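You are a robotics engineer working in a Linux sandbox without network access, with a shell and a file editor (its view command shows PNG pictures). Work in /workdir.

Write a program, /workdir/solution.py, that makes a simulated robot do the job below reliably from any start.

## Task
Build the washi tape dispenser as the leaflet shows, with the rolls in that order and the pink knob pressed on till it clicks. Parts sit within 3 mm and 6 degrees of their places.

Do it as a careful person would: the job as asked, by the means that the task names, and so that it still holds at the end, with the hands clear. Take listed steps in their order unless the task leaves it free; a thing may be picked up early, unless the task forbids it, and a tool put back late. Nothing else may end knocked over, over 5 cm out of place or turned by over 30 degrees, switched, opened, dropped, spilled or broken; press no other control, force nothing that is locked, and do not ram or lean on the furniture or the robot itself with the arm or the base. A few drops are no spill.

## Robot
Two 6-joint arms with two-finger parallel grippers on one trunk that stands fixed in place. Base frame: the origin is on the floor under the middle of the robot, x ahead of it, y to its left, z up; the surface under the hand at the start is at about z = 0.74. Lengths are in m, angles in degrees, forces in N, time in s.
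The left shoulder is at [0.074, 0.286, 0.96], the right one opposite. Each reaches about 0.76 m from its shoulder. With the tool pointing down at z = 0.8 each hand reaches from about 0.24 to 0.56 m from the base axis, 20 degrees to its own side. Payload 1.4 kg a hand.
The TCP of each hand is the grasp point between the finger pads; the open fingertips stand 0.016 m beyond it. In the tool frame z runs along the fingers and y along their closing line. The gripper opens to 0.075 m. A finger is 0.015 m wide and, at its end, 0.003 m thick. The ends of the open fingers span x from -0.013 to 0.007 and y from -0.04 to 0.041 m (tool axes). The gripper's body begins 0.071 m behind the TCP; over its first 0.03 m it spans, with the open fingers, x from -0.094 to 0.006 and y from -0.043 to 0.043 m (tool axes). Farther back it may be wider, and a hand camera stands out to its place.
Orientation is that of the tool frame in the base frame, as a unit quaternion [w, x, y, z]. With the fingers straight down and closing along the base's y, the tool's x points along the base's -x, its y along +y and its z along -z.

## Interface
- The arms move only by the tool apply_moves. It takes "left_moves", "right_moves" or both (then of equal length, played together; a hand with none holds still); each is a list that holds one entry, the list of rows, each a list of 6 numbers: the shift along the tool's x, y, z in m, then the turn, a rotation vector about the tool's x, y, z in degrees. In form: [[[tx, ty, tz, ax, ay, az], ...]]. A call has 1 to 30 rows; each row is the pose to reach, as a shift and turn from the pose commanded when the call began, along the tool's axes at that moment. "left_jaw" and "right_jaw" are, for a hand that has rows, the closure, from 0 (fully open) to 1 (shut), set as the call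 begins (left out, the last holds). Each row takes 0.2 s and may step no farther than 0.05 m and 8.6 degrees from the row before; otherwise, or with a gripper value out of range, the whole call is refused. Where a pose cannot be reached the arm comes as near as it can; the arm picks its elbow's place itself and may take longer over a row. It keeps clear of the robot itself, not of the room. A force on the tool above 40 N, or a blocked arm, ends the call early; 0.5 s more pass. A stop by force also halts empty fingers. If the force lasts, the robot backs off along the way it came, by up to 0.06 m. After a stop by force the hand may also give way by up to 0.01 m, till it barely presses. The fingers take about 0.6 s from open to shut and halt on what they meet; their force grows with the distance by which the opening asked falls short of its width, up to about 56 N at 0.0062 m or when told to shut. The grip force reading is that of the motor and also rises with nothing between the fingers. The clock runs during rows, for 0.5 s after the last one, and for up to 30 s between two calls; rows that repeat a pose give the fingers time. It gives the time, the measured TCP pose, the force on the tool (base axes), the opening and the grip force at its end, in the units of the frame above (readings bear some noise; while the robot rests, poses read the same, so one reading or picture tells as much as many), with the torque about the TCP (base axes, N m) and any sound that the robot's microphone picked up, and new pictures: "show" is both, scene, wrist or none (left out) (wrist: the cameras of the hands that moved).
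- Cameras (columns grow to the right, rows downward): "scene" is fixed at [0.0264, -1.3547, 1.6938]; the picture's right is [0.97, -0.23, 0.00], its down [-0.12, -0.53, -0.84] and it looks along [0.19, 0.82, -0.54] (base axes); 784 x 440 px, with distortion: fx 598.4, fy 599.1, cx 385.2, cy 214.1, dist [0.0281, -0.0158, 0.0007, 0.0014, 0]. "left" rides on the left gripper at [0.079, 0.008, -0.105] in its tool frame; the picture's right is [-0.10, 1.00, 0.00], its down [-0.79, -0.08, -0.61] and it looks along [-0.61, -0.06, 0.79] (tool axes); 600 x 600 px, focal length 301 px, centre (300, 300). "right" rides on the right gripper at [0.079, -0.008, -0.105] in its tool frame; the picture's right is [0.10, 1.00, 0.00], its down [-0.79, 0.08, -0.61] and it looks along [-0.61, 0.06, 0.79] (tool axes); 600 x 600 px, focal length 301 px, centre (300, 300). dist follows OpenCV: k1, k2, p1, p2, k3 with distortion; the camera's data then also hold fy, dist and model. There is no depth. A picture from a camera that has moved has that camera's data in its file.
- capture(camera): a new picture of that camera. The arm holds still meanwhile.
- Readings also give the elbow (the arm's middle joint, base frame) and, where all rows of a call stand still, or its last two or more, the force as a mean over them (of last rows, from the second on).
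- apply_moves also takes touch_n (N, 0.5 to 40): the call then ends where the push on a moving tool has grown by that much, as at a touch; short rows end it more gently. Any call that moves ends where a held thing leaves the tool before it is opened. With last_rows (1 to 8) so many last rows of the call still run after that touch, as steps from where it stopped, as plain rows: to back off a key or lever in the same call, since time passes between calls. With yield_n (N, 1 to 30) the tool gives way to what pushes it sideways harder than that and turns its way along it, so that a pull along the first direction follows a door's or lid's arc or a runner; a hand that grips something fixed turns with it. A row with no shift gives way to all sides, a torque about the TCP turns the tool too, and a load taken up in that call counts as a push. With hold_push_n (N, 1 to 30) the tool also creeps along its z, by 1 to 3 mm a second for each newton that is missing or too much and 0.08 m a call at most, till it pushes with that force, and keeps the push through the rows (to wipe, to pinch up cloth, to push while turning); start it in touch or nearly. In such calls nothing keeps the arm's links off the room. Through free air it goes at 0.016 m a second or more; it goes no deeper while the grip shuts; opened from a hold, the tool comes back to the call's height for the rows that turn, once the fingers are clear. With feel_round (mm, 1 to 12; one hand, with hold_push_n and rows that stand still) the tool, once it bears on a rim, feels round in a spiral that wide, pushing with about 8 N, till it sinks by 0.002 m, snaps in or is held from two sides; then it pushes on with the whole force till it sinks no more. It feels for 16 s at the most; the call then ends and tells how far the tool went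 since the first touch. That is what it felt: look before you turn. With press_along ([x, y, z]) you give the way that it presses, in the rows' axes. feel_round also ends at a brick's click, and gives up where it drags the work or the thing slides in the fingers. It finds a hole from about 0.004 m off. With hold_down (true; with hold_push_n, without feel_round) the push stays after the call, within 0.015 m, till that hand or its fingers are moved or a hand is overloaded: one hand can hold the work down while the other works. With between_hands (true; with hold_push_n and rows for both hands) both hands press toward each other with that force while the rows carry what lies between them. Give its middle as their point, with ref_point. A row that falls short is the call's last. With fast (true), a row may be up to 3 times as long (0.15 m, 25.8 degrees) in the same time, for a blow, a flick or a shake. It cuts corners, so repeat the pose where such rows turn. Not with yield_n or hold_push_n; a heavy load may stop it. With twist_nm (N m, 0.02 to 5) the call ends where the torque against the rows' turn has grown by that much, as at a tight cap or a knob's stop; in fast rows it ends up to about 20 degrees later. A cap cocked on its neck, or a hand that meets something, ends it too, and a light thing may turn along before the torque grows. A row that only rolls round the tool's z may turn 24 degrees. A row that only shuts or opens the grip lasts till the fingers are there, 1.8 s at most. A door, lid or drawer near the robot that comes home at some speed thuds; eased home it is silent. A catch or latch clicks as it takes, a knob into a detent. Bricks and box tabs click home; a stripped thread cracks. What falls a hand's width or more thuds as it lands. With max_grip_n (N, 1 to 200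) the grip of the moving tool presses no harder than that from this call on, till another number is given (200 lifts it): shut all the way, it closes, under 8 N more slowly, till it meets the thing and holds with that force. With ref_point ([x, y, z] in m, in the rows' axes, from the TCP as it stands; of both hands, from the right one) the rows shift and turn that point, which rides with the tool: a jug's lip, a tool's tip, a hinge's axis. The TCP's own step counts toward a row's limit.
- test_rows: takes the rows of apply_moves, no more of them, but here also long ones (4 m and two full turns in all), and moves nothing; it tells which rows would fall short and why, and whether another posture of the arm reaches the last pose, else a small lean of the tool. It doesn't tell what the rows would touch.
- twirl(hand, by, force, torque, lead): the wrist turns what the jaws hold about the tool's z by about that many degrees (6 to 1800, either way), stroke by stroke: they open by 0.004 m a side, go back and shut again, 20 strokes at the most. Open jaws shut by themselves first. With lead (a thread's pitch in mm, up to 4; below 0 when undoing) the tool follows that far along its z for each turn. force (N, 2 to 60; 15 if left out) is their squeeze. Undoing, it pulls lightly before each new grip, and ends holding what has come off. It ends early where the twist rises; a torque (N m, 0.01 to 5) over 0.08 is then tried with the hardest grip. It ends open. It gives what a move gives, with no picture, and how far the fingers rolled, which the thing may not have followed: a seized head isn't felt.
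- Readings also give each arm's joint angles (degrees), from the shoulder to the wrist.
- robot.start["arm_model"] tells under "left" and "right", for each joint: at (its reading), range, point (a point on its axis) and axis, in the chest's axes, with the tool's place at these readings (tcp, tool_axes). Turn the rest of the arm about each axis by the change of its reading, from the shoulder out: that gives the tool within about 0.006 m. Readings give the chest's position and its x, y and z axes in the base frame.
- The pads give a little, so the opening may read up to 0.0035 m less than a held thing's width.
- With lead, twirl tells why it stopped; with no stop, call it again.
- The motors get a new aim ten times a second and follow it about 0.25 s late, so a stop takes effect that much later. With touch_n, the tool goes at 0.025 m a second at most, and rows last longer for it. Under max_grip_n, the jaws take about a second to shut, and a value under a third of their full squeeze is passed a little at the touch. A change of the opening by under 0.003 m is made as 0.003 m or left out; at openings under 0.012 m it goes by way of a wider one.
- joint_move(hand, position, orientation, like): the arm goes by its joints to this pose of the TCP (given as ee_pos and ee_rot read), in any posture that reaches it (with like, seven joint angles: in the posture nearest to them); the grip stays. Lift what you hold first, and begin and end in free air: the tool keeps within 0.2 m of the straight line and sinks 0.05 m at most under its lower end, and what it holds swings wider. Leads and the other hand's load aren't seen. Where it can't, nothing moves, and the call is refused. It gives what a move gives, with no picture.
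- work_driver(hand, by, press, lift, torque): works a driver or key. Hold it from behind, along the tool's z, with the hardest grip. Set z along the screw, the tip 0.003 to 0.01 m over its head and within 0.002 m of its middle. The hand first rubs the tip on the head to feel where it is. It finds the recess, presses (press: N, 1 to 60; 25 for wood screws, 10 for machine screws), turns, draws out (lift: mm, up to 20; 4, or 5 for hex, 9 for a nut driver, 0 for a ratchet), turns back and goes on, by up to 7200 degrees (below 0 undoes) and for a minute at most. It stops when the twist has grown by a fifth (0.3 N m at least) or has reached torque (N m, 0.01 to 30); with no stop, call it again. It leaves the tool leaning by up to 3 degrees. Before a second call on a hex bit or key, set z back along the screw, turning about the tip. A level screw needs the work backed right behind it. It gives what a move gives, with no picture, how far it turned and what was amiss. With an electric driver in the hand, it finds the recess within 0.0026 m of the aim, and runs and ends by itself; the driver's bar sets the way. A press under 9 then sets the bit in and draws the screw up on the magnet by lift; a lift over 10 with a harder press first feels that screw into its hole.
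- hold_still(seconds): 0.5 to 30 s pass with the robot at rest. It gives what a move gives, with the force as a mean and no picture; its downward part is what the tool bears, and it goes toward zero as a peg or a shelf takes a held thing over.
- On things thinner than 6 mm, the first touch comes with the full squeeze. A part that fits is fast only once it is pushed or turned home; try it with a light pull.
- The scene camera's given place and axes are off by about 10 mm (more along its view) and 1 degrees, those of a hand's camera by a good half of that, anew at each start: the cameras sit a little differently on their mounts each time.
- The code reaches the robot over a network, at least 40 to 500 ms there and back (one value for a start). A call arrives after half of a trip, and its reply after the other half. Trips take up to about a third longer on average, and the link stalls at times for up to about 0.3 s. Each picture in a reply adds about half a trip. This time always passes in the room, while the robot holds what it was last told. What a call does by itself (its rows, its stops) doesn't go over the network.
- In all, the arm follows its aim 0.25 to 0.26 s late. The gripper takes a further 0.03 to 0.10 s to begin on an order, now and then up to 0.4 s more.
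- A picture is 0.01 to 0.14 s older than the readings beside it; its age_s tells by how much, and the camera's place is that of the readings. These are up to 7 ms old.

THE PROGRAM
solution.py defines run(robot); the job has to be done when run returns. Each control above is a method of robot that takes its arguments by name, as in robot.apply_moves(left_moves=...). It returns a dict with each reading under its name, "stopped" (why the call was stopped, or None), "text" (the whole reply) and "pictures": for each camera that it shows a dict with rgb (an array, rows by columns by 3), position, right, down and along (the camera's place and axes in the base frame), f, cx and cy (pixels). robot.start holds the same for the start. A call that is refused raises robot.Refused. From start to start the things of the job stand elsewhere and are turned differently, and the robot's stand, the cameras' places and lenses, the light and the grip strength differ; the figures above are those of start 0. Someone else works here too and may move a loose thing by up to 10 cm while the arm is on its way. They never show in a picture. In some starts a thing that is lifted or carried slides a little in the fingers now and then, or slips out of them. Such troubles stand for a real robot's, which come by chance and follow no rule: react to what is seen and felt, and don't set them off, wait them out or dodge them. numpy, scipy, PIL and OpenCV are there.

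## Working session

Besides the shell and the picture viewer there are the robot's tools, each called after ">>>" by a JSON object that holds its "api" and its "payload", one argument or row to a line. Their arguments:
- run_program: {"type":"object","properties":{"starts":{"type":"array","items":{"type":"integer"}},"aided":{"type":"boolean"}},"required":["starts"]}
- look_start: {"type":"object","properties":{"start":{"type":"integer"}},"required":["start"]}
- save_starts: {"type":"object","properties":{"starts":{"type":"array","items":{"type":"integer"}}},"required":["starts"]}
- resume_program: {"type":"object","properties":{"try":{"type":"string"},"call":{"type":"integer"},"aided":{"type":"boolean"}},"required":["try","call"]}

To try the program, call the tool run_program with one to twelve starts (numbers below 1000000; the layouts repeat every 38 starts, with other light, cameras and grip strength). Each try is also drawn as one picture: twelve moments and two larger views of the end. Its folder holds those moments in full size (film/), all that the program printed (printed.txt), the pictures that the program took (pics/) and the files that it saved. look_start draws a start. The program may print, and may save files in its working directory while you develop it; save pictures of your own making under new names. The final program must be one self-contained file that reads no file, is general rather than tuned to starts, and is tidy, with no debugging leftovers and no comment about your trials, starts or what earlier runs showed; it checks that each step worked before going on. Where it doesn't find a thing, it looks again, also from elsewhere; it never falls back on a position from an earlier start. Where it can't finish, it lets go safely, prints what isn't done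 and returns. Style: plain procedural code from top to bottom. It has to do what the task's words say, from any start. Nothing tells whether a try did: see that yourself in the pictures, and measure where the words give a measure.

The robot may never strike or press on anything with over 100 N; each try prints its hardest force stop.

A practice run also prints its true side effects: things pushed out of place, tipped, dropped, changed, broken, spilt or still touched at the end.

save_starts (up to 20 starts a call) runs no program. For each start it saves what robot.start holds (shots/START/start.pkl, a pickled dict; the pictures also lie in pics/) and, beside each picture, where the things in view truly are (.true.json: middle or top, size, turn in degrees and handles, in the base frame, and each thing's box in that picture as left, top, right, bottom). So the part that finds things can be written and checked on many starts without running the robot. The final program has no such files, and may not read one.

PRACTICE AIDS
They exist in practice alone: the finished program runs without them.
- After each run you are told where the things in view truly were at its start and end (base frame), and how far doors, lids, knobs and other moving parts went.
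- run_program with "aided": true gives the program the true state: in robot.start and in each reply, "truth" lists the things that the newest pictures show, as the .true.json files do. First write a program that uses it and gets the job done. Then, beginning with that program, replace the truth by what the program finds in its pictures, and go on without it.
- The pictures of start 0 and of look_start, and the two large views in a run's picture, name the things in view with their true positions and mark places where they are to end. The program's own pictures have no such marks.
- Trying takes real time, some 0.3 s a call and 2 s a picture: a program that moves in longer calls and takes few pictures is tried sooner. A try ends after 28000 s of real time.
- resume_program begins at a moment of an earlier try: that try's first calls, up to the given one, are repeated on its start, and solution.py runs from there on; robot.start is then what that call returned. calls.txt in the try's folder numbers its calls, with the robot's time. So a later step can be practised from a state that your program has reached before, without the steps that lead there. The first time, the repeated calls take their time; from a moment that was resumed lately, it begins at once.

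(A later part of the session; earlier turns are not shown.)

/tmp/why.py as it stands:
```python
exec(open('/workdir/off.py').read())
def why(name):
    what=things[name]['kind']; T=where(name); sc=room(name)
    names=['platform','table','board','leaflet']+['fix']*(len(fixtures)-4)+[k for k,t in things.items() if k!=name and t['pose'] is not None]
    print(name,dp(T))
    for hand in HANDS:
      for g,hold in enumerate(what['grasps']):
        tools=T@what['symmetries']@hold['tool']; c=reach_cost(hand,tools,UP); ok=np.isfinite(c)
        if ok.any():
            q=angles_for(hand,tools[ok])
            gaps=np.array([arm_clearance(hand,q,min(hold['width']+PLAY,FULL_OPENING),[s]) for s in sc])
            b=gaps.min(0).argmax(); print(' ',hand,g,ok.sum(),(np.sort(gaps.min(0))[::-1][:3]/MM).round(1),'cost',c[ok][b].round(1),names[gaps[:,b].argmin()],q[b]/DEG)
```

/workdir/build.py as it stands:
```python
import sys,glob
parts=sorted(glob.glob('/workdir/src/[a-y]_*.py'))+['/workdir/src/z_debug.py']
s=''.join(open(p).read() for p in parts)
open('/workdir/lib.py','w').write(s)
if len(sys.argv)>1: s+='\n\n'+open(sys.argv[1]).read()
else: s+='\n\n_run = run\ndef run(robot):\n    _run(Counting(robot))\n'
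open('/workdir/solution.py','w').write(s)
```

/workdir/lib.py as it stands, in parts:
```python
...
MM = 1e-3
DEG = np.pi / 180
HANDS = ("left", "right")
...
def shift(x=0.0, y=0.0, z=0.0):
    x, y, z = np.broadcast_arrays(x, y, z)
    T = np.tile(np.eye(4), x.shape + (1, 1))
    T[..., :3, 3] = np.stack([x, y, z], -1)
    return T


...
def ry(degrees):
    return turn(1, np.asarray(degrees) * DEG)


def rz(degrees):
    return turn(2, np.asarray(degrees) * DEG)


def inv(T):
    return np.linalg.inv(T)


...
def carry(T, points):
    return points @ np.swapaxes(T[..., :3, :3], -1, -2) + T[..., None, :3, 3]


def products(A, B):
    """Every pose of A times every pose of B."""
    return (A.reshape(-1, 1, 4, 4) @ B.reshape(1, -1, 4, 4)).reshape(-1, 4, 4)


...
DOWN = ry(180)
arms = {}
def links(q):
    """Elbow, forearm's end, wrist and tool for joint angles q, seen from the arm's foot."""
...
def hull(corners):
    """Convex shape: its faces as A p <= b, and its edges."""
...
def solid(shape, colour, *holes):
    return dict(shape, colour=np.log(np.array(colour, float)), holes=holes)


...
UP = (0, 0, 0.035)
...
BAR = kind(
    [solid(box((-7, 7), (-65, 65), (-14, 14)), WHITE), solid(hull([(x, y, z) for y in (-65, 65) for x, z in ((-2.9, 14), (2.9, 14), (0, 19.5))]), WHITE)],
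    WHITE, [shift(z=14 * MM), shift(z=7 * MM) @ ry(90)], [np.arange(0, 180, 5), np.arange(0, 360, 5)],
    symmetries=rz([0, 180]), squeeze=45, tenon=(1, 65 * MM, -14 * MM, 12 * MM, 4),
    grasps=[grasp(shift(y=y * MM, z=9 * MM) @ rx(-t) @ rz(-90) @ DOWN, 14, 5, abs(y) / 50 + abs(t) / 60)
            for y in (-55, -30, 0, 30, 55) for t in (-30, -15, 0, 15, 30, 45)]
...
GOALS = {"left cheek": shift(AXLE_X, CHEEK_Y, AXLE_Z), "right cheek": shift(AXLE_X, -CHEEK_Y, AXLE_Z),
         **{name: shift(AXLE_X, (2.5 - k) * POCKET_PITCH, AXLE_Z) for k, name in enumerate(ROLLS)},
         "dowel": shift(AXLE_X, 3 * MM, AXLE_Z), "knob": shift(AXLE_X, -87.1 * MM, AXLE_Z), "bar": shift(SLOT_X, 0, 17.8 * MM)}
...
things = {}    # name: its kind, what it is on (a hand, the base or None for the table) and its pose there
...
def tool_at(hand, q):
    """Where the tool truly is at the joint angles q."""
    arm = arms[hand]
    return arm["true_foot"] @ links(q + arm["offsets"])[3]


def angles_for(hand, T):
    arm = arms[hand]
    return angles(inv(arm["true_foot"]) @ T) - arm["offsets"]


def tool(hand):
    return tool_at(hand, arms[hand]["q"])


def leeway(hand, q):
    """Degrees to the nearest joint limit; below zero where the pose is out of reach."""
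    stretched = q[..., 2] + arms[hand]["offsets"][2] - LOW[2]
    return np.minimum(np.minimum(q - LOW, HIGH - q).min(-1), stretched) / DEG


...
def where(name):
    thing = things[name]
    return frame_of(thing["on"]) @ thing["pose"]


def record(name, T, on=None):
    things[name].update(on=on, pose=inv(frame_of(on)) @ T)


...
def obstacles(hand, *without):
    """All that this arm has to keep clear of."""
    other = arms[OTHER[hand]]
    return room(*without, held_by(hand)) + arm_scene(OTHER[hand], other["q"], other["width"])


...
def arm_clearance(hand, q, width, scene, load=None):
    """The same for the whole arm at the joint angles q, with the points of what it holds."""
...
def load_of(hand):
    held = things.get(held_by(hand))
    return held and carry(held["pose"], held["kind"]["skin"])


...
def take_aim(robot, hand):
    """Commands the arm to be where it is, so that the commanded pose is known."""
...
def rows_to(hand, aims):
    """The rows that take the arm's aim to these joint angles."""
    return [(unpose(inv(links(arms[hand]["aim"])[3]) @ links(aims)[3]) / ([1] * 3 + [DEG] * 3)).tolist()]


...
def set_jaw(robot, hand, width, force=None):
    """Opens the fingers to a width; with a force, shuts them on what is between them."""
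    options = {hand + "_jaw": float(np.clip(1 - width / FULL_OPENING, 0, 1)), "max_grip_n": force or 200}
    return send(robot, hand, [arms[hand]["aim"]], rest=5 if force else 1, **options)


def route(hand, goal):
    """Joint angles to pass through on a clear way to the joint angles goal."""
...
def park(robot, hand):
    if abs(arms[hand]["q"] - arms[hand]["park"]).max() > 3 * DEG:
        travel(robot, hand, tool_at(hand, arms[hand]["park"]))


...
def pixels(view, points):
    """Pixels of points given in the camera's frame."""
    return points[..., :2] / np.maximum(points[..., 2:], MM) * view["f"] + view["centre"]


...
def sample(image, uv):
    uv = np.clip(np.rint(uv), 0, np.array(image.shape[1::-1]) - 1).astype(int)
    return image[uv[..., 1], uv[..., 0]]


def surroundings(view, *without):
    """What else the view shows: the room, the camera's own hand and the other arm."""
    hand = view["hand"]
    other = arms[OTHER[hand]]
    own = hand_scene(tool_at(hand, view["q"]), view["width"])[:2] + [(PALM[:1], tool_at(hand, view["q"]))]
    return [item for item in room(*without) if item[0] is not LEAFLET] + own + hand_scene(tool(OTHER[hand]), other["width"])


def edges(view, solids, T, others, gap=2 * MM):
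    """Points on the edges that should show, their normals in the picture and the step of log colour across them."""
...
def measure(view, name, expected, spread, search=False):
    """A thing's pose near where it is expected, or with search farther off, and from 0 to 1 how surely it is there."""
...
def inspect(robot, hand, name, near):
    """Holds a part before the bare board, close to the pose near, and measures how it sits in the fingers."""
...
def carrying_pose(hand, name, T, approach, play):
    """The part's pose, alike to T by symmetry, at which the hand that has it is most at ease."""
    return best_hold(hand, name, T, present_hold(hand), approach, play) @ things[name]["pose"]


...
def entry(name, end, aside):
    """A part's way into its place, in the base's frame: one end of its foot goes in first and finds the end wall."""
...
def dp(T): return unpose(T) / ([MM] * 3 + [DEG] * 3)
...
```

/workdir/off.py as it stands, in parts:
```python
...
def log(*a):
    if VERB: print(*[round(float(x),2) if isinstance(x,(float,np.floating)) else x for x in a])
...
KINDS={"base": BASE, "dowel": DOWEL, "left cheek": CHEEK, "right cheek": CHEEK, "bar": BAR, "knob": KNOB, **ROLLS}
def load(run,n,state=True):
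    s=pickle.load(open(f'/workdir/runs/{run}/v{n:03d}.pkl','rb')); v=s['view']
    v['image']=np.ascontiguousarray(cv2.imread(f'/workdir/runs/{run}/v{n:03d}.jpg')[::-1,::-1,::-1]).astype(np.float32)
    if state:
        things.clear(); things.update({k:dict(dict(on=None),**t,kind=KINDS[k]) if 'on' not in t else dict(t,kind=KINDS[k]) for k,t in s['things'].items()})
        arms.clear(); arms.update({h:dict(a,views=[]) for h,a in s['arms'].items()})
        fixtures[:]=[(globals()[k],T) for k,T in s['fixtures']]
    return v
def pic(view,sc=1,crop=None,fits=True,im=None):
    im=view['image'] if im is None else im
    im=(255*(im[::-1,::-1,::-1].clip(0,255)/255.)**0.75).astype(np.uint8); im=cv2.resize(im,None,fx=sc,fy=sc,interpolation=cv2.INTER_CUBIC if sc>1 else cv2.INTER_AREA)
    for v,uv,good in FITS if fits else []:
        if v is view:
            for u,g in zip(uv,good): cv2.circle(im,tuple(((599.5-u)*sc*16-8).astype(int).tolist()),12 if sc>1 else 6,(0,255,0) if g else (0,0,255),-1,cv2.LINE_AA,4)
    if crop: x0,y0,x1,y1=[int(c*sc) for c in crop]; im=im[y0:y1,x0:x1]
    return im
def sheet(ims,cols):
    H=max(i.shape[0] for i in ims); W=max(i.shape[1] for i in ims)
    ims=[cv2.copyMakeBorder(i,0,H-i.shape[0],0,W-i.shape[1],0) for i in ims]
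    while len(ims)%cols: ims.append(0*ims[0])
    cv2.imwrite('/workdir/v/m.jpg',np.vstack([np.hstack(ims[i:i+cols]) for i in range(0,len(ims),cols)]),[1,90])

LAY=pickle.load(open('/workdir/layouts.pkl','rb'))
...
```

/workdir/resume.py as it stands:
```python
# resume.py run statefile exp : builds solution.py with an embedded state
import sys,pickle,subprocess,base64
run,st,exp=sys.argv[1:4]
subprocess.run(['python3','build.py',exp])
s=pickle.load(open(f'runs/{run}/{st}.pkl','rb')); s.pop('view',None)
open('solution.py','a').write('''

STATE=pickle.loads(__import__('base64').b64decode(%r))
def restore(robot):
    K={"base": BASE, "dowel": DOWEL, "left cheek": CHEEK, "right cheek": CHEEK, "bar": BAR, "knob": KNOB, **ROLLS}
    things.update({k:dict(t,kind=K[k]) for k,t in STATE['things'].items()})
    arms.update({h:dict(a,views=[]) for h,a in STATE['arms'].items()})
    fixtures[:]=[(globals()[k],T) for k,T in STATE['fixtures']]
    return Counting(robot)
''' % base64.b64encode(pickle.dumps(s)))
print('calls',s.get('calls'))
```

>>> {"api": "resume_program", "payload": {
  "try": "028_start3",
  "call": 320
}}

```text
start 3: the program ran to its end; ended at 894 s after 102 calls; force stops 0; side effects: washi dowel is still touched; washi knob is still touched; picture: runs/029_start3/film.png
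truly, at the start (base frame, m): dispenser cheek middle [0.39, 0.15, 0.773], turned -90.0 degrees; dispenser cheek middle [0.39, -0.19, 0.773], turned -90.0 degrees; patterned roll middle [0.627, -0.295, 0.753], turned -110.0 degrees; patterned roll middle [0.553, 0.132, 0.753], turned -96.0 degrees; patterned roll middle [0.448, -0.328, 0.753], turned -94.0 degrees; patterned roll middle [0.617, 0.205, 0.753], turned -177.0 degrees; patterned roll middle [0.466, -0.176, 0.753], turned -29.0 degrees; patterned roll middle [0.639, 0.091, 0.753], turned -7.0 degrees; dowel middle [0.363, -0.019, 0.767], turned 0.0 degrees; tear bar middle [0.535, -0.192, 0.762], turned -100.0 degrees; end knob middle [0.373, -0.325, 0.755], turned -177.0 degrees; taping board middle [0.48, -0.02, 0.751], turned -90.0 degrees; dispenser base middle [0.526, -0.02, 0.76], turned -90.0 degrees
truly, at the end (base frame, m): dispenser cheek middle [0.542, 0.054, 0.777], turned -90.0 degrees; dispenser cheek middle [0.542, -0.092, 0.777], turned -90.0 degrees; patterned roll middle [0.541, 0.033, 0.784], turned -1.0 degrees; patterned roll middle [0.541, 0.012, 0.784], turned -1.0 degrees; patterned roll middle [0.542, -0.009, 0.784], turned 179.0 degrees; patterned roll middle [0.542, -0.03, 0.784], turned -1.0 degrees; patterned roll middle [0.542, -0.051, 0.784], turned 179.0 degrees; patterned roll middle [0.542, -0.071, 0.784], turned -180.0 degrees; dowel middle [0.543, -0.013, 0.783], turned 0.0 degrees; tear bar middle [0.453, -0.291, 0.762], turned 179.0 degrees; end knob middle [0.543, -0.109, 0.783], turned 2.0 degrees; dispenser base middle [0.528, -0.02, 0.76], turned -90.0 degrees; taping board middle [0.48, -0.02, 0.751], turned -90.0 degrees; tape dispenser leaflet middle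 [0.825, 0.088, 0.873], turned -82.0 degrees
```

```bash
cd /workdir && grep -E "SWEEP|gap|TEXT" runs/029_start3/log.txt | cut -d']' -f2- | cut -c1-200
```

```text
 gap 10.77 [  4.6   62.49  66.5   48.45  38.07 -98.65]
 SWEEP 12 0 0 [ -1.19 -13.49   3.67] [ 1.09 -4.95  2.56] [-1.6 -1.2  3.4] [0.07 0.3  1.95] 0.41
 SWEEP 12 1 0 [ -0.39 -13.72   3.64] [ 0.99 -3.94  2.71] [-1.2 -0.7  2.9] [0.06 0.62 1.59] 0.71
 SWEEP 12 -1 0 [ -1.87 -14.18   4.79] [ 0.87 -4.36  2.87] [ 0.3 -0.5  2.9] [-0.03  0.57  1.56] 0.74
 SWEEP 12 2 0 [  0.72 -14.1    4.57] [ 1.5  -3.99  2.38] [-1.7 -1.4  3.1] [0.57 1.05 1.87] 0.42
 SWEEP 12 -2 0 [ -3.11 -14.03   4.23] [ 0.58 -4.27  2.87] [ 0.5 -0.9  1.4] [-0.39  0.78  1.54] 0.5
 SWEEP 12 0 2 [ -1.57 -13.57   5.64] [ 0.97 -4.82  2.5 ] [-0.8 -2.   1.9] [-0.42  0.45  1.49] 0.63
 SWEEP 12 0 -2 [ -1.13 -13.58   2.07] [ 1.33 -9.33  0.12] [-0.6 -2.9  2.8] [ 0.81 -6.53 -4.41] 0.64
 SWEEP 12 1.5 1 [  0.85 -13.46   5.36] [ 1.35 -3.93  2.02] [-4.2 -0.4  3.5] [0.46 1.06 1.25] 0.7
 SWEEP 12 -1.5 -1 [ -2.56 -13.65   3.08] [ 1.3  -4.57  1.99] [ 0.4 -1.3  3.2] [-0.34  0.27  1.45] 0.79
 SWEEP 12 3 0 [  1.93 -13.76   3.87] [ 1.99 -3.64  2.78] [-1.5 -0.3  1.6] [0.85 0.73 1.14] 1.21
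 SWEEP 12 -3 0 [ -4.74 -13.64   3.19] [-1.43 -8.71  0.65] [-0.6 -2.7  2. ] [-3.8  -5.98 -4.76] 0.9
 SWEEP 12 0 0 [ -0.91 -13.24   3.75] [ 1.05 -3.85  1.89] [-0.9 -1.1  2.3] [-0.22  0.69  1.13] 0.88
 gap 7.54 [  2.27  66.89  65.21  46.72  48.91 -96.12]
 SWEEP 0 0 0 [ -1.45 -13.77   1.53] [ 1.49 -4.18  0.99] [ 0.4 -1.   1. ] [ 0.69 -1.18  0.93] 1.27
 SWEEP 0 1 0 [  0.23 -13.44   3.74] [ 1.92 -4.1   1.01] [-1.5 -1.2  1.8] [ 0.94 -1.14  0.97] 0.92
 SWEEP 0 -1 0 [ -2.29 -13.97   0.85] [ 1.54 -4.51  0.63] [-1.  -1.1  1.6] [ 0.72 -1.41  1.14] 0.93
 SWEEP 0 2 0 [  1.08 -13.78   1.79] [ 2.22 -3.17  0.73] [-2.3 -0.4  1.6] [ 1.27 -2.37  1.2 ] 1.4
 SWEEP 0 -2 0 [ -3.76 -13.58   0.3 ] [ 0.34 -8.72 -3.45] [ 0.1 -2.8  1. ] [-0.1  -8.45 -3.25] 1.04
 SWEEP 0 0 2 [ -1.1  -14.3    3.79] [ 1.51 -7.32  0.35] [-1.3 -2.1  1.2] [ 0.01 -3.88  1.47] 1.07
 SWEEP 0 0 -2 [ -1.44 -13.9   -1.36] [ 1.31 -7.95 -0.48] [-1.9 -2.3  2.8] [ 1.08 -7.64 -0.04] 1.31
 SWEEP 0 1.5 1 [  0.26 -13.55   4.44] [ 2.45 -7.52  0.25] [-1.4 -1.8  2.3] [ 0.95 -5.89  1.37] 1.37
 SWEEP 0 -1.5 -1 [ -2.68 -13.93  -0.63] [-0.39 -7.77 -0.08] [-0.7 -2.2  2.5] [-0.49 -7.46  0.43] 1.4
 SWEEP 0 3 0 [  1.45 -13.71   0.22] [ 2.29 -5.88  0.65] [-2.1 -2.3  2.5] [ 1.2  -0.52  1.35] 1.4
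 SWEEP 0 -3 0 [ -3.56 -13.62   1.76] [-0.99 -7.85 -2.44] [-0.2 -1.4  1.2] [-1.08 -7.43 -2.22] 1.77
 SWEEP 0 0 0 [ -0.82 -14.02   2.6 ] [ 1.63 -6.13  0.85] [-1.9 -1.6  1.9] [ 0.29 -2.56  1.09] 1.7
```

```bash
cd /workdir && cat > /tmp/hole.py <<'EOF'
exec(open('/workdir/off.py').read())
import re,glob
ims=[]
for run in sorted(glob.glob('/workdir/runs/028_*')):
    L=open(run+'/log.txt').read().split('\n'); run=run.split('/')[-1]
    for i,l in enumerate(L):
        if 'measure knob' in l and 'VIEW' in L[i-1]:
            n=int(L[i-1].split()[-2]); v=load(run,n)
            if things['knob']['pose'] is None: continue
            T,s=measure(v,'knob',where('knob'),(5,5,1.5,4,4,5),True)
            X=inv(v['camera'])@T; eye=inv(X)[:3,3]; side=np.sign(eye[1])
            t=np.arange(24)*15*DEG
            ring=lambda r:np.c_[r*np.cos(t),0*t+side*8.75,r*np.sin(t)]*MM
            g=v['image'].sum(2)
            val=[sample(g,pixels(v,carry(X,ring(r)))) for r in (0.5,1.5,2.5,3.3,5.5,7,10)]
            ref=np.median(val[-2])
            print(run,n,round(s,2),side,round(abs(eye[1])/np.linalg.norm(eye),2),np.array([np.median(x)/ref for x in val]),np.array([np.percentile(x,20)/ref for x in val]))
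            u=599-pixels(v,X[:3,3]); ims.append(pic(v,3,(u[0]-35,u[1]-35,u[0]+35,u[1]+35),fits=False))
v=load('028_start3',90); ims.append(cv2.resize(pic(v,1,(150,150,450,450)),(210,210)))
sheet(ims,6)
EOF
python3 /tmp/hole.py
```

```text
028_start1 90 0.92 -1.0 0.35 [1.   1.   0.99 0.99 0.99 1.   1.01] [1.   0.99 0.99 0.97 0.97 0.95 0.92]
028_start3 87 0.95 -1.0 0.46 [1.01 1.01 0.97 0.98 0.99 1.   1.01] [0.99 0.97 0.93 0.96 0.97 0.95 0.94]
028_start5 114 0.99 -1.0 0.33 [1.01 0.99 1.   1.   1.   1.   1.01] [0.99 0.99 0.98 0.97 0.98 0.98 0.95]
028_start6 134 0.93 -1.0 0.44 [0.96 0.94 0.97 0.98 0.97 1.   0.97] [0.96 0.91 0.9  0.9  0.91 0.91 0.91]
028_start6 136 0.73 -1.0 0.99 [0.57 0.56 0.53 0.53 0.98 1.   0.99] [0.54 0.53 0.47 0.47 0.94 0.96 0.97]
028_start6 138 1.0 -1.0 0.47 [0.17 0.2  0.24 0.43 0.99 1.   1.01] [0.16 0.14 0.21 0.29 0.91 0.93 0.97]
028_start6 148 0.91 -1.0 0.45 [0.15 0.16 0.23 0.35 0.95 1.   1.01] [0.15 0.15 0.18 0.3  0.91 0.93 0.94]
028_start6 153 0.91 -1.0 0.45 [0.14 0.15 0.23 0.4  0.94 1.   1.03] [0.14 0.13 0.2  0.3  0.91 0.94 0.93]
028_start6 158 0.9 -1.0 0.46 [0.12 0.15 0.22 0.42 0.97 1.   1.01] [0.12 0.12 0.18 0.32 0.93 0.94 0.95]
028_start6 163 1.0 -1.0 0.46 [0.16 0.16 0.21 0.38 0.95 1.   0.99] [0.12 0.12 0.18 0.29 0.91 0.94 0.93]
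028_start6 168 0.99 -1.0 0.46 [0.14 0.17 0.21 0.4  0.96 1.   1.  ] [0.14 0.14 0.18 0.28 0.93 0.96 0.95]
028_start6 173 0.95 -1.0 0.46 [0.11 0.14 0.24 0.4  0.95 1.   1.01] [0.11 0.11 0.2  0.31 0.92 0.95 0.92]
028_start6 178 0.92 -1.0 0.43 [0.15 0.18 0.26 0.35 0.94 1.   1.  ] [0.12 0.11 0.18 0.29 0.9  0.92 0.89]
028_start6 183 0.96 -1.0 0.46 [0.15 0.16 0.28 0.37 0.94 1.   1.01] [0.13 0.14 0.17 0.3  0.9  0.94 0.93]
```

View /workdir/v/m.jpg

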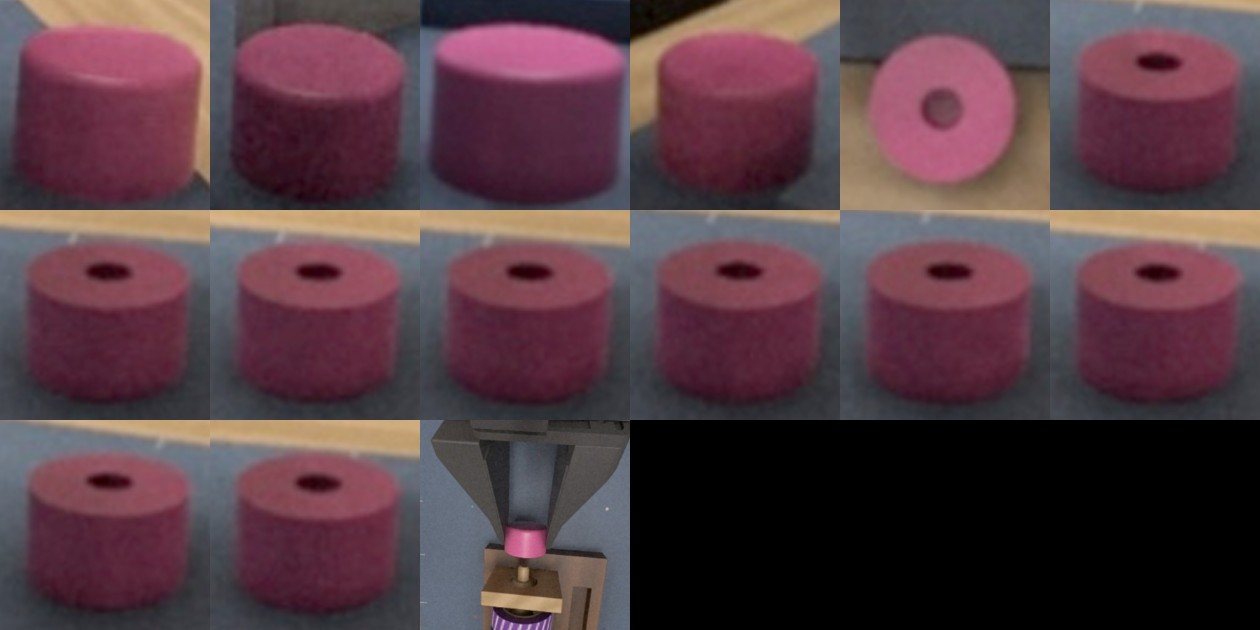

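```bash
cd /workdir && cat runs/028_*/log.txt | grep " seated " | cut -d']' -f2- | sed 's/ cheek/_cheek/' | tr -d '[]' | awk '{printf "%s %s | %s %s %s | %s %s %s\n",substr($2,1,3),$3,$4,$5,$6,$7,$8,$9}' | sort | column -c 200; cat runs/028_*/log.txt | grep " down " | grep -v "set down" | sed 's/ cheek/_cheek/' | tr -d '[]' | awk '{printf "%s:%s ",substr($5,1,3),$9}'; echo; sed -n '/^\[87 /,/^\[104 /p' runs/028_start5/log.txt | cut -c1-150
```

```text
lef:0.06 rig:0.03 red:-1.32 ora:1.51 yel:0.06 gre:2.07 blu:5.01 blu:0.1 pur:0.88 bar:-0.7 lef:-1.03 rig:-1.13 red:-0.96 ora:0.34 yel:-0.55 lef:-1.47 rig:-1.42 red:-0.9 ora:-0.33 yel:-0.42 gre:-0.44 blu:-0.41 pur:-0.5 bar:9.28 bar:-0.62 lef:-0.73 rig:9.66 rig:-1.11 red:-0.41 ora:-0.49 yel:-1.13 gre:-0.38 lef:-1.29 rig:-1.2 red:-0.86 ora:-0.49 yel:-0.8 gre:-0.38 blu:-0.33 pur:-0.74 bar:-0.09 lef:12.88 lef:10.54 lef:10.15 lef:2.7 lef:8.4 lef:9.88 lef:9.86 lef:10.3 lef:3.14 lef:9.75 lef:8.62 lef:2.55 lef:-1.31 rig:-1.12 red:-1.26 ora:2.07 yel:5.61 yel:-0.65 gre:4.63 gre:0.75 blu:-0.41 pur:1.96 
[87 171s 171r] plan red left 9 0.13 1.31 None
[91 182s 179r] VIEW 32 left
[91 182s 179r] measure red 0.98 1.0 0.76 [-0.89  0.51 -0.08] [ 6.84 -1.25  2.57]
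[93 184s 181r] VIEW 33 left
[93 184s 181r] measure red 0.85 1.0 0.76 [-0.98  0.57 -0.8 ] [-1.8  -1.56 -0.07]
[94 185s 182r] at grasp [-0.32 -0.33 -1.14 -0.03 -0.08  0.05]
[95 188s 185r] width 14.7 15.0
[96 190s 187r] FAILED no clear way
[101 197s 196r] VIEW 34 left
[101 197s 196r] grip red 0.8 [ 1.4  -0.33 -0.63 -0.6  -0.   -0.32]
[101 197s 196r] grip wide red 0.82 [ 2.86 -0.28 -0.97 -0.65 -2.26 -0.24]
[102 198s 198r] set down [ 0.9  -0.73 -0.11 -0.12 -0.21  0.04]
[104 201s 200r] plan red left 9 0.04 1.31 Nonebash: column: command not found
```

```bash
cd /workdir && cat runs/028_*/log.txt | grep " seated " | cut -d']' -f2- | sed 's/ cheek/_cheek/' | tr -d '[]' | awk '{printf "%s %.2f|%.1f %.1f %.1f|%.0f %.0f %.0f ;  ",substr($2,1,3),$3,$4,$5,$6,$7,$8,$9}'; echo; cat > /tmp/nw.py <<'EOF'
exec(open('/workdir/off.py').read())
v=load('028_start5',34); hand='left'; name='red'
print(dp(where('red')), dp(where('base')), arms[hand]['q']/DEG)
goal = where("base") @ GOALS[name]
spin = inv(goal) @ carrying_pose(hand, name, goal, UP, 3 * MM)
def travel(robot,hand,T):
    q=angles_for(hand,T); print(dp(T),q/DEG, leeway(hand,q)); print(route(hand,q)/DEG)
def snap(*a): raise SystemExit
record('red',where('red'),'left')
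arms[hand]['q']=angles_for(hand,shift(z=0.02)@tool(hand))
inspect(None,hand,name,shift(z=0.012) @ where("base") @ entry(name, 1, 0)[0] @ spin)
EOF
python3 /tmp/nw.py 2>&1 | tail; grep -E "^9[3-9] " runs/028_start5/moves.txt
```

```text
lef 0.63|-0.0 0.2 -1.2|2 1 -1 ;  rig 0.49|-0.3 0.1 0.2|1 -0 -0 ;  red 0.90|-0.7 -0.2 -1.0|-2 0 -0 ;  ora 0.83|-1.2 0.2 0.8|-0 0 -0 ;  yel 0.81|-0.4 -0.5 -0.0|-2 0 1 ;  gre 0.69|-0.2 0.7 -0.0|1 -0 1 ;  blu 0.81|-0.3 0.1 -0.3|2 -0 -2 ;  pur 0.58|-0.7 -0.9 -0.4|-2 0 1 ;  bar 0.98|0.2 -0.5 -1.1|-1 -1 0 ;  lef 0.77|-0.1 -0.5 -0.6|-1 -1 0 ;  rig 0.64|-0.3 0.4 -0.3|2 -0 0 ;  red 0.94|0.2 -0.8 -1.1|-0 0 0 ;  ora 0.86|-0.4 -0.6 -0.7|-2 0 1 ;  yel 0.94|0.1 -0.7 -0.7|-2 -0 0 ;  lef 0.64|-0.1 0.7 -0.8|2 -0 -1 ;  rig 0.70|0.0 -0.7 -0.5|-2 -0 0 ;  red 0.93|-0.2 -0.8 -1.6|-1 0 -1 ;  ora 0.83|-0.2 -0.6 -0.8|-2 0 -1 ;  yel 0.94|0.4 -0.2 -0.5|1 0 0 ;  gre 0.94|0.4 -0.3 -0.1|0 -0 -1 ;  blu 0.94|0.6 -0.2 -0.5|0 0 -1 ;  pur 0.66|-0.8 -0.2 -0.8|-2 0 2 ;  bar 0.80|-0.2 0.2 -0.5|0 -0 0 ;  lef 0.73|0.2 0.3 -0.6|2 -0 -1 ;  rig 0.60|-0.1 0.4 0.0|2 -0 -2 ;  red 0.95|0.1 -0.2 -0.2|1 -0 0 ;  ora 0.95|0.3 -0.2 -0.8|-3 0 1 ;  yel 0.91|-0.5 -0.3 -0.5|-2 0 2 ;  gre 0.85|-0.3 -0.1 -0.5|-3 0 2 ;  lef 0.56|-0.5 0.8 -0.6|3 -0 0 ;  rig 0.61|-0.1 1.2 -0.7|4 -0 -0 ;  red 0.95|0.1 0.2 1.0|-3 0 1 ;  ora 0.84|-1.3 0.2 0.4|1 0 -2 ;  yel 0.95|0.4 -0.7 -0.9|-2 -0 1 ;  gre 0.76|0.2 -0.6 -0.2|-3 -0 -0 ;  blu 0.84|0.2 -0.5 -1.1|-0 -0 1 ;  pur 0.54|-1.1 1.5 -0.1|2 -0 -1 ;  bar 0.84|0.2 -0.5 -0.6|-1 0 0 ;  lef 0.71|-0.2 -0.5 -0.6|-2 -0 1 ;  rig 0.75|-0.2 -1.3 0.0|-4 -0 -0 ;  red 0.85|-0.7 0.5 -0.6|2 0 -3 ;  ora 0.89|-0.9 -0.3 0.1|-3 0 -1 ;  yel 0.97|0.1 -0.2 -0.9|-2 0 -0 ;  gre 0.86|-0.8 0.4 0.2|2 0 -2 ;  blu 0.90|-0.6 0.0 -0.5|-0 0 -0 ;  pur 0.52|-0.2 -0.4 -0.2|1 0 3 ;  
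[369.71 -29.22 782.12 -54.31 -94.13 -41.53] [437.76 113.54 746.35  -0.18   0.53  -2.19] [-42.72  31.33 109.56  15.02  -7.36 -18.02]
[ 450.39  285.87  841.16   -3.22 -167.11   -0.08] [-0.45 56.92 56.41 84.44  0.06 -4.77] 3.556059971916899
[[-21.51  42.1   53.2   81.55  -3.67 -11.46]
 [ -0.45  56.92  56.41  84.44   0.06  -4.77]]
93 left -56.57 63.85 50.11 29.92 18.86 17.12 0.06 0.33 -0.18 0.01 -0.0 0.18 -1.8 0.9 0.0 0.02 -0.03 0.0 418.1 -215.44 827.05 29.2 0.1
94 left -56.57 65.58 54.75 22.66 17.78 16.87 0.25 0.67 -0.07 -0.17 -0.33 -0.21 0.4 -0.1 0.1 0.0 -0.02 0.02 415.97 -217.26 793.98 29.2 0.0
95 left -56.48 65.9 54.98 22.53 17.65 16.71 0.16 0.35 -0.3 -0.04 -0.19 -0.04 -2.6 4.5 0.1 -0.01 0.01 0.04 415.66 -215.51 789.34 14.7 15.8
96 left -56.5 62.81 53.52 27.39 17.68 16.65 0.2 -0.27 -1.15 0.73 -0.24 -0.0 -0.3 0.7 -1.5 -0.01 -0.02 0.03 414.54 -213.68 820.88 14.7 15.1
98 left -56.53 60.88 49.37 33.89 17.8 16.63 0.04 -0.57 -0.27 -0.03 -0.13 0.01 0.9 -2.5 -0.7 0.02 0.01 0.0 414.04 -212.41 854.26 14.7 15.7
```

```bash
cd /workdir && cat > /tmp/nw.py <<'EOF'
exec(open('/workdir/off.py').read())
v=load('028_start5',34); hand='left'; name='red'
goal = where("base") @ GOALS[name]
spin = inv(goal) @ carrying_pose(hand, name, goal, UP, 3 * MM)
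def travel(robot,hand,T):
    q=angles_for(hand,T); print(dp(T),q/DEG, leeway(hand,q))
    Q=np.linspace(arms[hand]['q'],q,12); sc=obstacles(hand)
    G=np.array([arm_clearance(hand,Q,0.015,[s],load_of(hand)) for s in sc]); print(G.min(0)/MM,G.argmin(0),len(sc))
    print(route(hand,q)/DEG)
def snap(*a): raise SystemExit
arms[hand]['q']=np.array([-56.5,62.81,53.52,27.39,17.68,16.65])*DEG
inspect(None,hand,name,shift(z=0.012) @ where("base") @ entry(name, 1, 0)[0] @ spin)
EOF
python3 /tmp/nw.py 2>&1 | tail
```

```text
Traceback (most recent call last):
  File "/tmp/nw.py", line 12, in <module>
    inspect(None,hand,name,shift(z=0.012) @ where("base") @ entry(name, 1, 0)[0] @ spin)
    ~~~~~~~^^^^^^^^^^^^^^^^^^^^^^^^^^^^^^^^^^^^^^^^^^^^^^^^^^^^^^^^^^^^^^^^^^^^^^^^^^^^^
  File "<string>", line 1261, in inspect
  File "/tmp/nw.py", line 9, in travel
    print(route(hand,q)/DEG)
          ~~~~~^^^^^^^^
  File "<string>", line 592, in route
Failed: no clear way
```

```bash
cd /workdir && python3 /tmp/nw.py 2>/dev/null
```

```text
[ 450.39  285.87  841.16   -3.22 -167.11   -0.08] [-0.45 56.92 56.41 84.44  0.06 -4.77] 3.5560599719168735
[26.53 26.53 22.25 -0.36  7.88 12.46 11.3   5.88  0.18  8.86 26.53 26.53] [ 0  0 16 14 14  7  7  7  9  7  0  0] 24
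```

```bash
cd /workdir && cat > /tmp/leaf.py <<'EOF'
exec(open('/workdir/off.py').read())
def edge_scores(view, solids, T, candidates, others):
    level = np.log(cv2.GaussianBlur(view["image"], (0, 0), 2.4) + 10)
    slopes = np.stack([cv2.Sobel(level, -1, 1, 0), cv2.Sobel(level, -1, 0, 1)], -1).reshape(*level.shape[:2], 6) / 8
    points, normals, steps = edges(view, solids, T, others, 5 * MM)
    if len(points) < 10:
        return np.zeros(len(candidates))
    wanted = (steps[:, :, None] * normals[:, None]).reshape(-1, 6) / np.linalg.norm(steps, axis=1, keepdims=True)
    return np.concatenate([np.clip((sample(slopes, pixels(view, carry(batch, points))) * wanted).sum(2), 0, 0.07).sum(1)
              for batch in np.array_split(inv(view["camera"]) @ candidates, len(candidates) // 500 + 1)])
PLATE=[solid(hull([(x+d,y,z) for y in (-210,210) for x,z in ((0,0),(134,265)) for d in (0,1)]),(230,220,205))]
import glob,re
for run in sorted(glob.glob('/workdir/runs/028_*')):
    run=run.split('/')[-1]; k=int(run.split('start')[1])
    st=sorted(glob.glob(f'/workdir/runs/{run}/state*.pkl'))[0]; calls=int(st[-7:-4])
    V=[]
    for n in range(30):
        v=load(run,n,False)
        if pickle.load(open(f'/workdir/runs/{run}/v{n:03d}.pkl','rb'))['calls']>calls: break
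        V.append(v)
    load(run,n-1)
    for v in V: v['camera']=tool_at(v['hand'],v['q'])@arms[v['hand']]['mount']
    t=time.time()
    B=where('base'); x,y=np.meshgrid(np.arange(0.13,0.23,0.005),np.arange(-0.2,0.2,0.01))
    C=products(B@shift(x,y,-0.006),rz(np.arange(-12,13,2)))
    S=[edge_scores(v,PLATE,B@shift(0.18,0,-0.006),C,[s for s in surroundings(v)[:-3]]) for v in V[-3:]+V[7:10]]
    T=C[np.sum(S,0).argmax()]
    L=[t for t in LAY[k] if 'leaflet' in t['name']]
    print(run,len(V),dp(inv(B)@T)[[0,1,5]],(T@[.067,0,.1325,1])[:3]/MM,[(t['centre'],t.get('yaw')) for t in L],round(time.time()-t,1),np.max(S,1))
for k in sorted(LAY):
    d=[t for t in LAY[k] if t['name']=='dowel'][0]['centre']
    print(k,[(round(t['centre'][0]-d[0]-.163,3),round(t['centre'][1]-d[1],2),t.get('yaw')) for t in LAY[k] if 'leaflet' in t['name']],end=' ')
EOF
python3 /tmp/leaf.py
```

```text
028_start1 19 [205.  10.  -0.] [801.34  95.85 872.5 ] [] 0.6 [ 4.92 16.52  6.72  8.26 16.26  5.99]
028_start2 20 [185. -80.  -2.] [713.23  -5.39 872.5 ] [] 0.7 [ 7.98 16.87  6.45  6.66 14.76  4.04]
028_start3 20 [205. 100.   6.] [798.36  99.08 872.5 ] [] 0.7 [ 6.48 16.09  2.59  8.4  15.61  4.81]
028_start4 18 [ 200. -120.    8.] [ 842.24 -191.34  872.5 ] [] 0.6 [ 7.73 17.73  6.05  3.64  8.79  7.06]
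028_start5 20 [150. -10.  -2.] [653.82  93.72 872.5 ] [([0.67, 0.115, 0.873], -91.0)] 0.6 [ 8.21 16.86  8.14  8.5  15.29  7.14]
028_start6 20 [195.  60.   4.] [684.31  37.54 872.5 ] [] 0.7 [ 7.56 16.71  6.01  7.84 18.7   6.3 ]
0 [(0.273, -0.09, -86.0)] 1 [] 2 [] 3 [] 4 [] 5 [(0.244, -0.02, -91.0)] 6 [] 7 [] 8 [] 9 [] 10 [] 11 [] 12 [] 13 [] 14 [] 15 [(0.254, 0.07, -85.0)] 16 [] 17 [] 18 [] 19 [(0.237, -0.02, -89.0)] 20 [] 21 [] 22 [] 23 [] 24 [] 25 [] 26 [] 27 [] 28 [(0.272, -0.06, -90.0)] 29 [] 30 [] 31 [] 32 [] 33 [(0.247, 0.14, -91.0)] 34 [] 35 [] 36 [] 37 [] 
```

```bash
cd /workdir && cat > /tmp/w.py <<'EOF'
exec(open('/tmp/why.py').read())
v=load('028_start6',19)
print(sorted(os.listdir('/workdir/runs/028_start6'))[:0])
s=pickle.load(open('/workdir/runs/028_start6/state045.pkl','rb'))
things.update({k:dict(t,kind=KINDS[k]) for k,t in s['things'].items()})
print(dp(where('base')))
why('bar')
print([t for t in LAY[6] if 'bar' in t['name']])
for k in sorted(LAY):
    for t in LAY[k]:
        if 'bar' in t['name'] and (t['centre'][0]<0.27 or t['centre'][0]>0.68): print(k,t['centre'],t['yaw'],t['tilt'])
EOF
python3 /tmp/w.py; grep -E "spot bar|VIEW" runs/028_start6/log.txt | sed -n '1,21p' | tr '\n' ' '; python3 show.py 028_start6 2 0.8 7r 17r
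```

```text
[]
[421.87 -24.68 746.     0.     0.    -0.54]
bar [182.01   4.19 747.47   0.42  88.37  -1.69]
  left 30 1 [-26.4] cost 0.5 platform [-74.28  59.98  70.8   66.22   5.72 -17.17]
  left 31 1 [-25.3] cost 0.1 platform [-71.94  41.03 100.51  36.15   0.12 -20.74]
  left 32 1 [-24.] cost 0.1 platform [-68.46  28.17 124.66   6.24  -7.49 -23.21]
  left 33 1 [-35.5] cost 0.1 platform [-63.69  24.53 144.52 -28.12 -17.27 -23.62]
  left 38 1 [-24.5] cost 0.1 platform [-70.81  45.84  99.88  50.87   6.75 -20.51]
  left 39 1 [-24.] cost 0.1 platform [-67.32  29.4  122.47  25.77  -0.03 -25.36]
  left 40 1 [-22.1] cost 0.1 platform [-61.83  17.81 142.77  -0.65  -9.76 -29.5 ]
  left 41 1 [-34.3] cost 0.6 platform [-53.83  17.02 160.   -33.3  -23.24 -31.97]
  right 34 1 [-22.4] cost 0.2 platform [72.49 48.64 95.25 53.21 -6.77 12.75]
  right 35 1 [-23.1] cost 0.1 platform [ 69.72  31.49 118.84  27.42  -1.18  17.03]
  right 36 1 [-23.5] cost 0.1 platform [ 65.28  18.83 140.14   0.33   6.93  20.69]
  right 37 1 [-38.6] cost 0.5 platform [ 58.63  16.08 158.68 -32.83  18.33  22.85]
  right 42 1 [-20.5] cost 0.7 platform [75.36 64.44 63.34 69.63 -5.82 10.03]
  right 43 1 [-21.2] cost 0.1 platform [73.49 44.07 95.69 38.1  -1.18 13.26]
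  right 44 1 [-21.6] cost 0.1 platform [ 70.66  30.22 121.1    7.48   5.19  15.56]
  right 45 1 [-34.2] cost 0.1 platform [ 66.72  25.19 142.03 -27.08  13.48  16.13]
[{'name': 'tear bar', 'centre': [0.192, 0.006, 0.747], 'size': [0.13, 0.014, 0.033], 'yaw': -91.0, 'tilt': 90, 'foot_top_z': [0.74, 0.754], 'box': [159, 45, 318, 104]}]
6 [0.192, 0.006, 0.747] -91.0 90
17 [0.224, -0.22, 0.747] 63.0 98
19 [0.235, 0.227, 0.747] 96.0 90
28 [0.217, -0.186, 0.762] 65.0 0
29 [0.737, 0.083, 0.762] -71.0 0
[5 6s 5r] VIEW 0 left [7 10s 9r] VIEW 1 left [9 14s 13r] VIEW 2 left [11 18s 16r] VIEW 3 left [14 23s 21r] VIEW 4 left [16 28s 25r] VIEW 5 left [18 32s 28r] VIEW 6 left [20 36s 32r] VIEW 7 left [22 38s 34r] VIEW 8 left [24 41s 36r] VIEW 9 left [27 47s 40r] VIEW 10 right [29 51s 44r] VIEW 11 right [31 54s 48r] VIEW 12 right [33 59s 52r] VIEW 13 right [35 63s 55r] VIEW 14 right [37 67s 59r] VIEW 15 right [39 71s 62r] VIEW 16 right [41 77s 67r] VIEW 17 right [43 79s 69r] VIEW 18 right [45 82s 71r] VIEW 19 right [45 82s 86r] spot bar 0.97 [182.01   4.19 747.47] 
```

View /workdir/v/m.jpg

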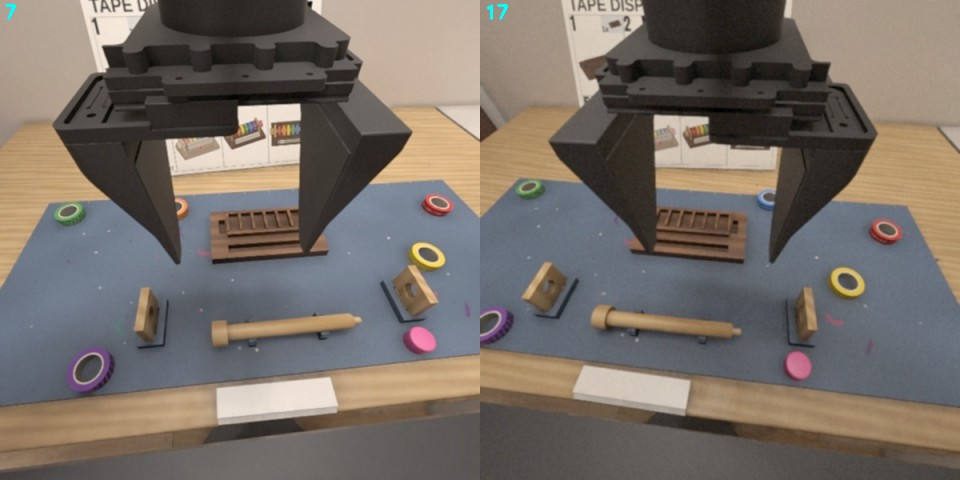

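```bash
cd /workdir && cat > exp/plat.py <<'EOF'
def run(robot):
    robot=restore(robot)
    for hand in HANDS: take_aim(robot,hand)
    hand='right'
    park(robot,'left')
    set_jaw(robot,hand,0.045)
    hold=BAR['grasps'][43]
    T0=where('bar')@hold['tool']
    log(dp(T0), dp(inv(arms[hand]['foot'])@arms[hand]['true_foot']), arms[hand]['offsets']/DEG)
    travel(robot,hand,shift(0.08,0,0.06)@T0)
    snap(robot,hand)
    for lean in (0,8,14,20,26):
        c=shift(*where('bar')[:3,3])
        T=c@ry(lean)@inv(c)@T0
        way=angles_for(hand,np.array([shift(x*MM,0,0.004)@T for x in (60,50,40,35,30,25,20,15,10,5,0,-5,-10)]))
        r=robot.test_rows(**{hand+'_moves':rows_to(hand,way)})
        log(lean,(arms[hand]['foot']@links(way[10])[3])[:3,3]/MM,r['text'][:600])
    for x,y in ((0.27,0.0),(0.29,-0.1)):
        travel(robot,hand,shift(x,y,0.85)@rz(90)@DOWN); snap(robot,hand)
    robot.capture(camera='scene')
EOF
python3 resume.py 028_start6 state045 exp/plat.py
```

```text
calls None
```

>>> {"api": "resume_program", "payload": {
  "try": "028_start6",
  "call": 45
}}

```text
start 6: the program ran to its end; ended at 94 s after 16 calls; force stops 0; side effects: none; picture: runs/030_start6/film.png
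truly, at the start (base frame, m): dispenser cheek middle [0.29, 0.15, 0.773], turned -90.0 degrees; dispenser cheek middle [0.29, -0.19, 0.773], turned -90.0 degrees; patterned roll middle [0.463, -0.35, 0.753], turned -159.0 degrees; patterned roll middle [0.496, 0.136, 0.753], turned -124.0 degrees; patterned roll middle [0.354, -0.262, 0.753], turned -111.0 degrees; patterned roll middle [0.502, 0.322, 0.753], turned -45.0 degrees; patterned roll middle [0.523, -0.154, 0.753], turned -111.0 degrees; patterned roll middle [0.241, 0.214, 0.753], turned -170.0 degrees; dowel middle [0.263, -0.019, 0.767], turned 0.0 degrees; tear bar middle [0.192, 0.006, 0.747], turned -91.0 degrees; end knob middle [0.235, -0.181, 0.755], turned -90.0 degrees; taping board middle [0.38, -0.02, 0.751], turned -90.0 degrees; dispenser base middle [0.426, -0.02, 0.76], turned -90.0 degrees
truly, at the end (base frame, m): dispenser cheek middle [0.29, 0.15, 0.773], turned -90.0 degrees; dispenser cheek middle [0.29, -0.19, 0.773], turned -90.0 degrees; patterned roll middle [0.463, -0.35, 0.753], turned -159.0 degrees; patterned roll middle [0.496, 0.136, 0.753], turned -124.0 degrees; patterned roll middle [0.354, -0.262, 0.753], turned -111.0 degrees; patterned roll middle [0.502, 0.322, 0.753], turned -45.0 degrees; patterned roll middle [0.523, -0.154, 0.753], turned -111.0 degrees; patterned roll middle [0.241, 0.214, 0.753], turned -170.0 degrees; dowel middle [0.263, -0.019, 0.767], turned 0.0 degrees; tear bar middle [0.192, 0.006, 0.747], turned -91.0 degrees; end knob middle [0.235, -0.181, 0.755], turned -90.0 degrees; taping board middle [0.38, -0.02, 0.751], turned -90.0 degrees; dispenser base middle [0.426, -0.02, 0.76], turned -90.0 degrees; tape dispenser leaflet middle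 [0.715, 0.046, 0.873], turned -86.0 degrees
```

```bash
cd /workdir && cut -c1-420 runs/030_start6/log.txt; python3 - <<'EOF'
import cv2,glob
import numpy as np
f=sorted(glob.glob('/workdir/runs/030_start6/pics/*scene.png'))[-1]
im=cv2.imread(f); im=(255*(im/255.)**0.6).astype(np.uint8)
a=cv2.resize(im[60:420,40:400],(600,600),interpolation=cv2.INTER_CUBIC)
b=(255*(cv2.imread('/workdir/runs/030_start6/v001.jpg')/255.)**0.6).astype(np.uint8)
cv2.imwrite('/workdir/v/m.jpg',np.hstack([a,b]))
EOF
```

```text
[3 84s 35r] [ 185.3    43.79  759.   -125.35  128.34   -2.69] [ 1.11  0.75 -0.09 -0.34 -0.06 -0.01] [-0.67  0.07 -0.    2.09 -0.44  2.58]
[6 89s 38r] VIEW 0 right
[7 89s 38r] 0 [179.21  54.71 763.83] right hand would fall short: row 5, 6, 7, 8, 9, 10, 11, 12, 13 (row 5: the arm would meet the robot's body; short by 0.004 m and 0.0 degrees; no clear posture reaches the last pose from here)
[8 89s 38r] 8 [181.28  54.59 763.3 ] right hand would fall short: row 7, 8, 9, 10, 11, 12, 13 (row 7: the arm would meet the robot's body; short by 0.005 m and 0.0 degrees; no clear posture reaches the last pose from here)
[9 89s 38r] 14 [182.75  54.43 762.67] right hand would fall short: row 9, 10, 11, 12, 13 (row 9: the arm would meet the robot's body; short by 0.007 m and 0.0 degrees; no clear posture reaches the last pose from here)
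[10 89s 39r] 20 [184.13  54.2  761.85] right hand would fall short: row 10, 11, 12, 13 (row 10: the arm would meet the robot's body; short by 0.004 m and 0.0 degrees; no clear posture reaches the last pose from here)
[11 89s 39r] 26 [185.39  53.91 760.86] right hand would fall short: row 12, 13 (row 12: the arm would meet the robot's body; short by 0.007 m and 0.0 degrees; no clear posture reaches the last pose from here; it does with the tool turned by [1.0, 30.0, 0.0] degrees about the base axes)
[13 92s 40r] VIEW 1 right
[15 94s 42r] VIEW 2 right
```

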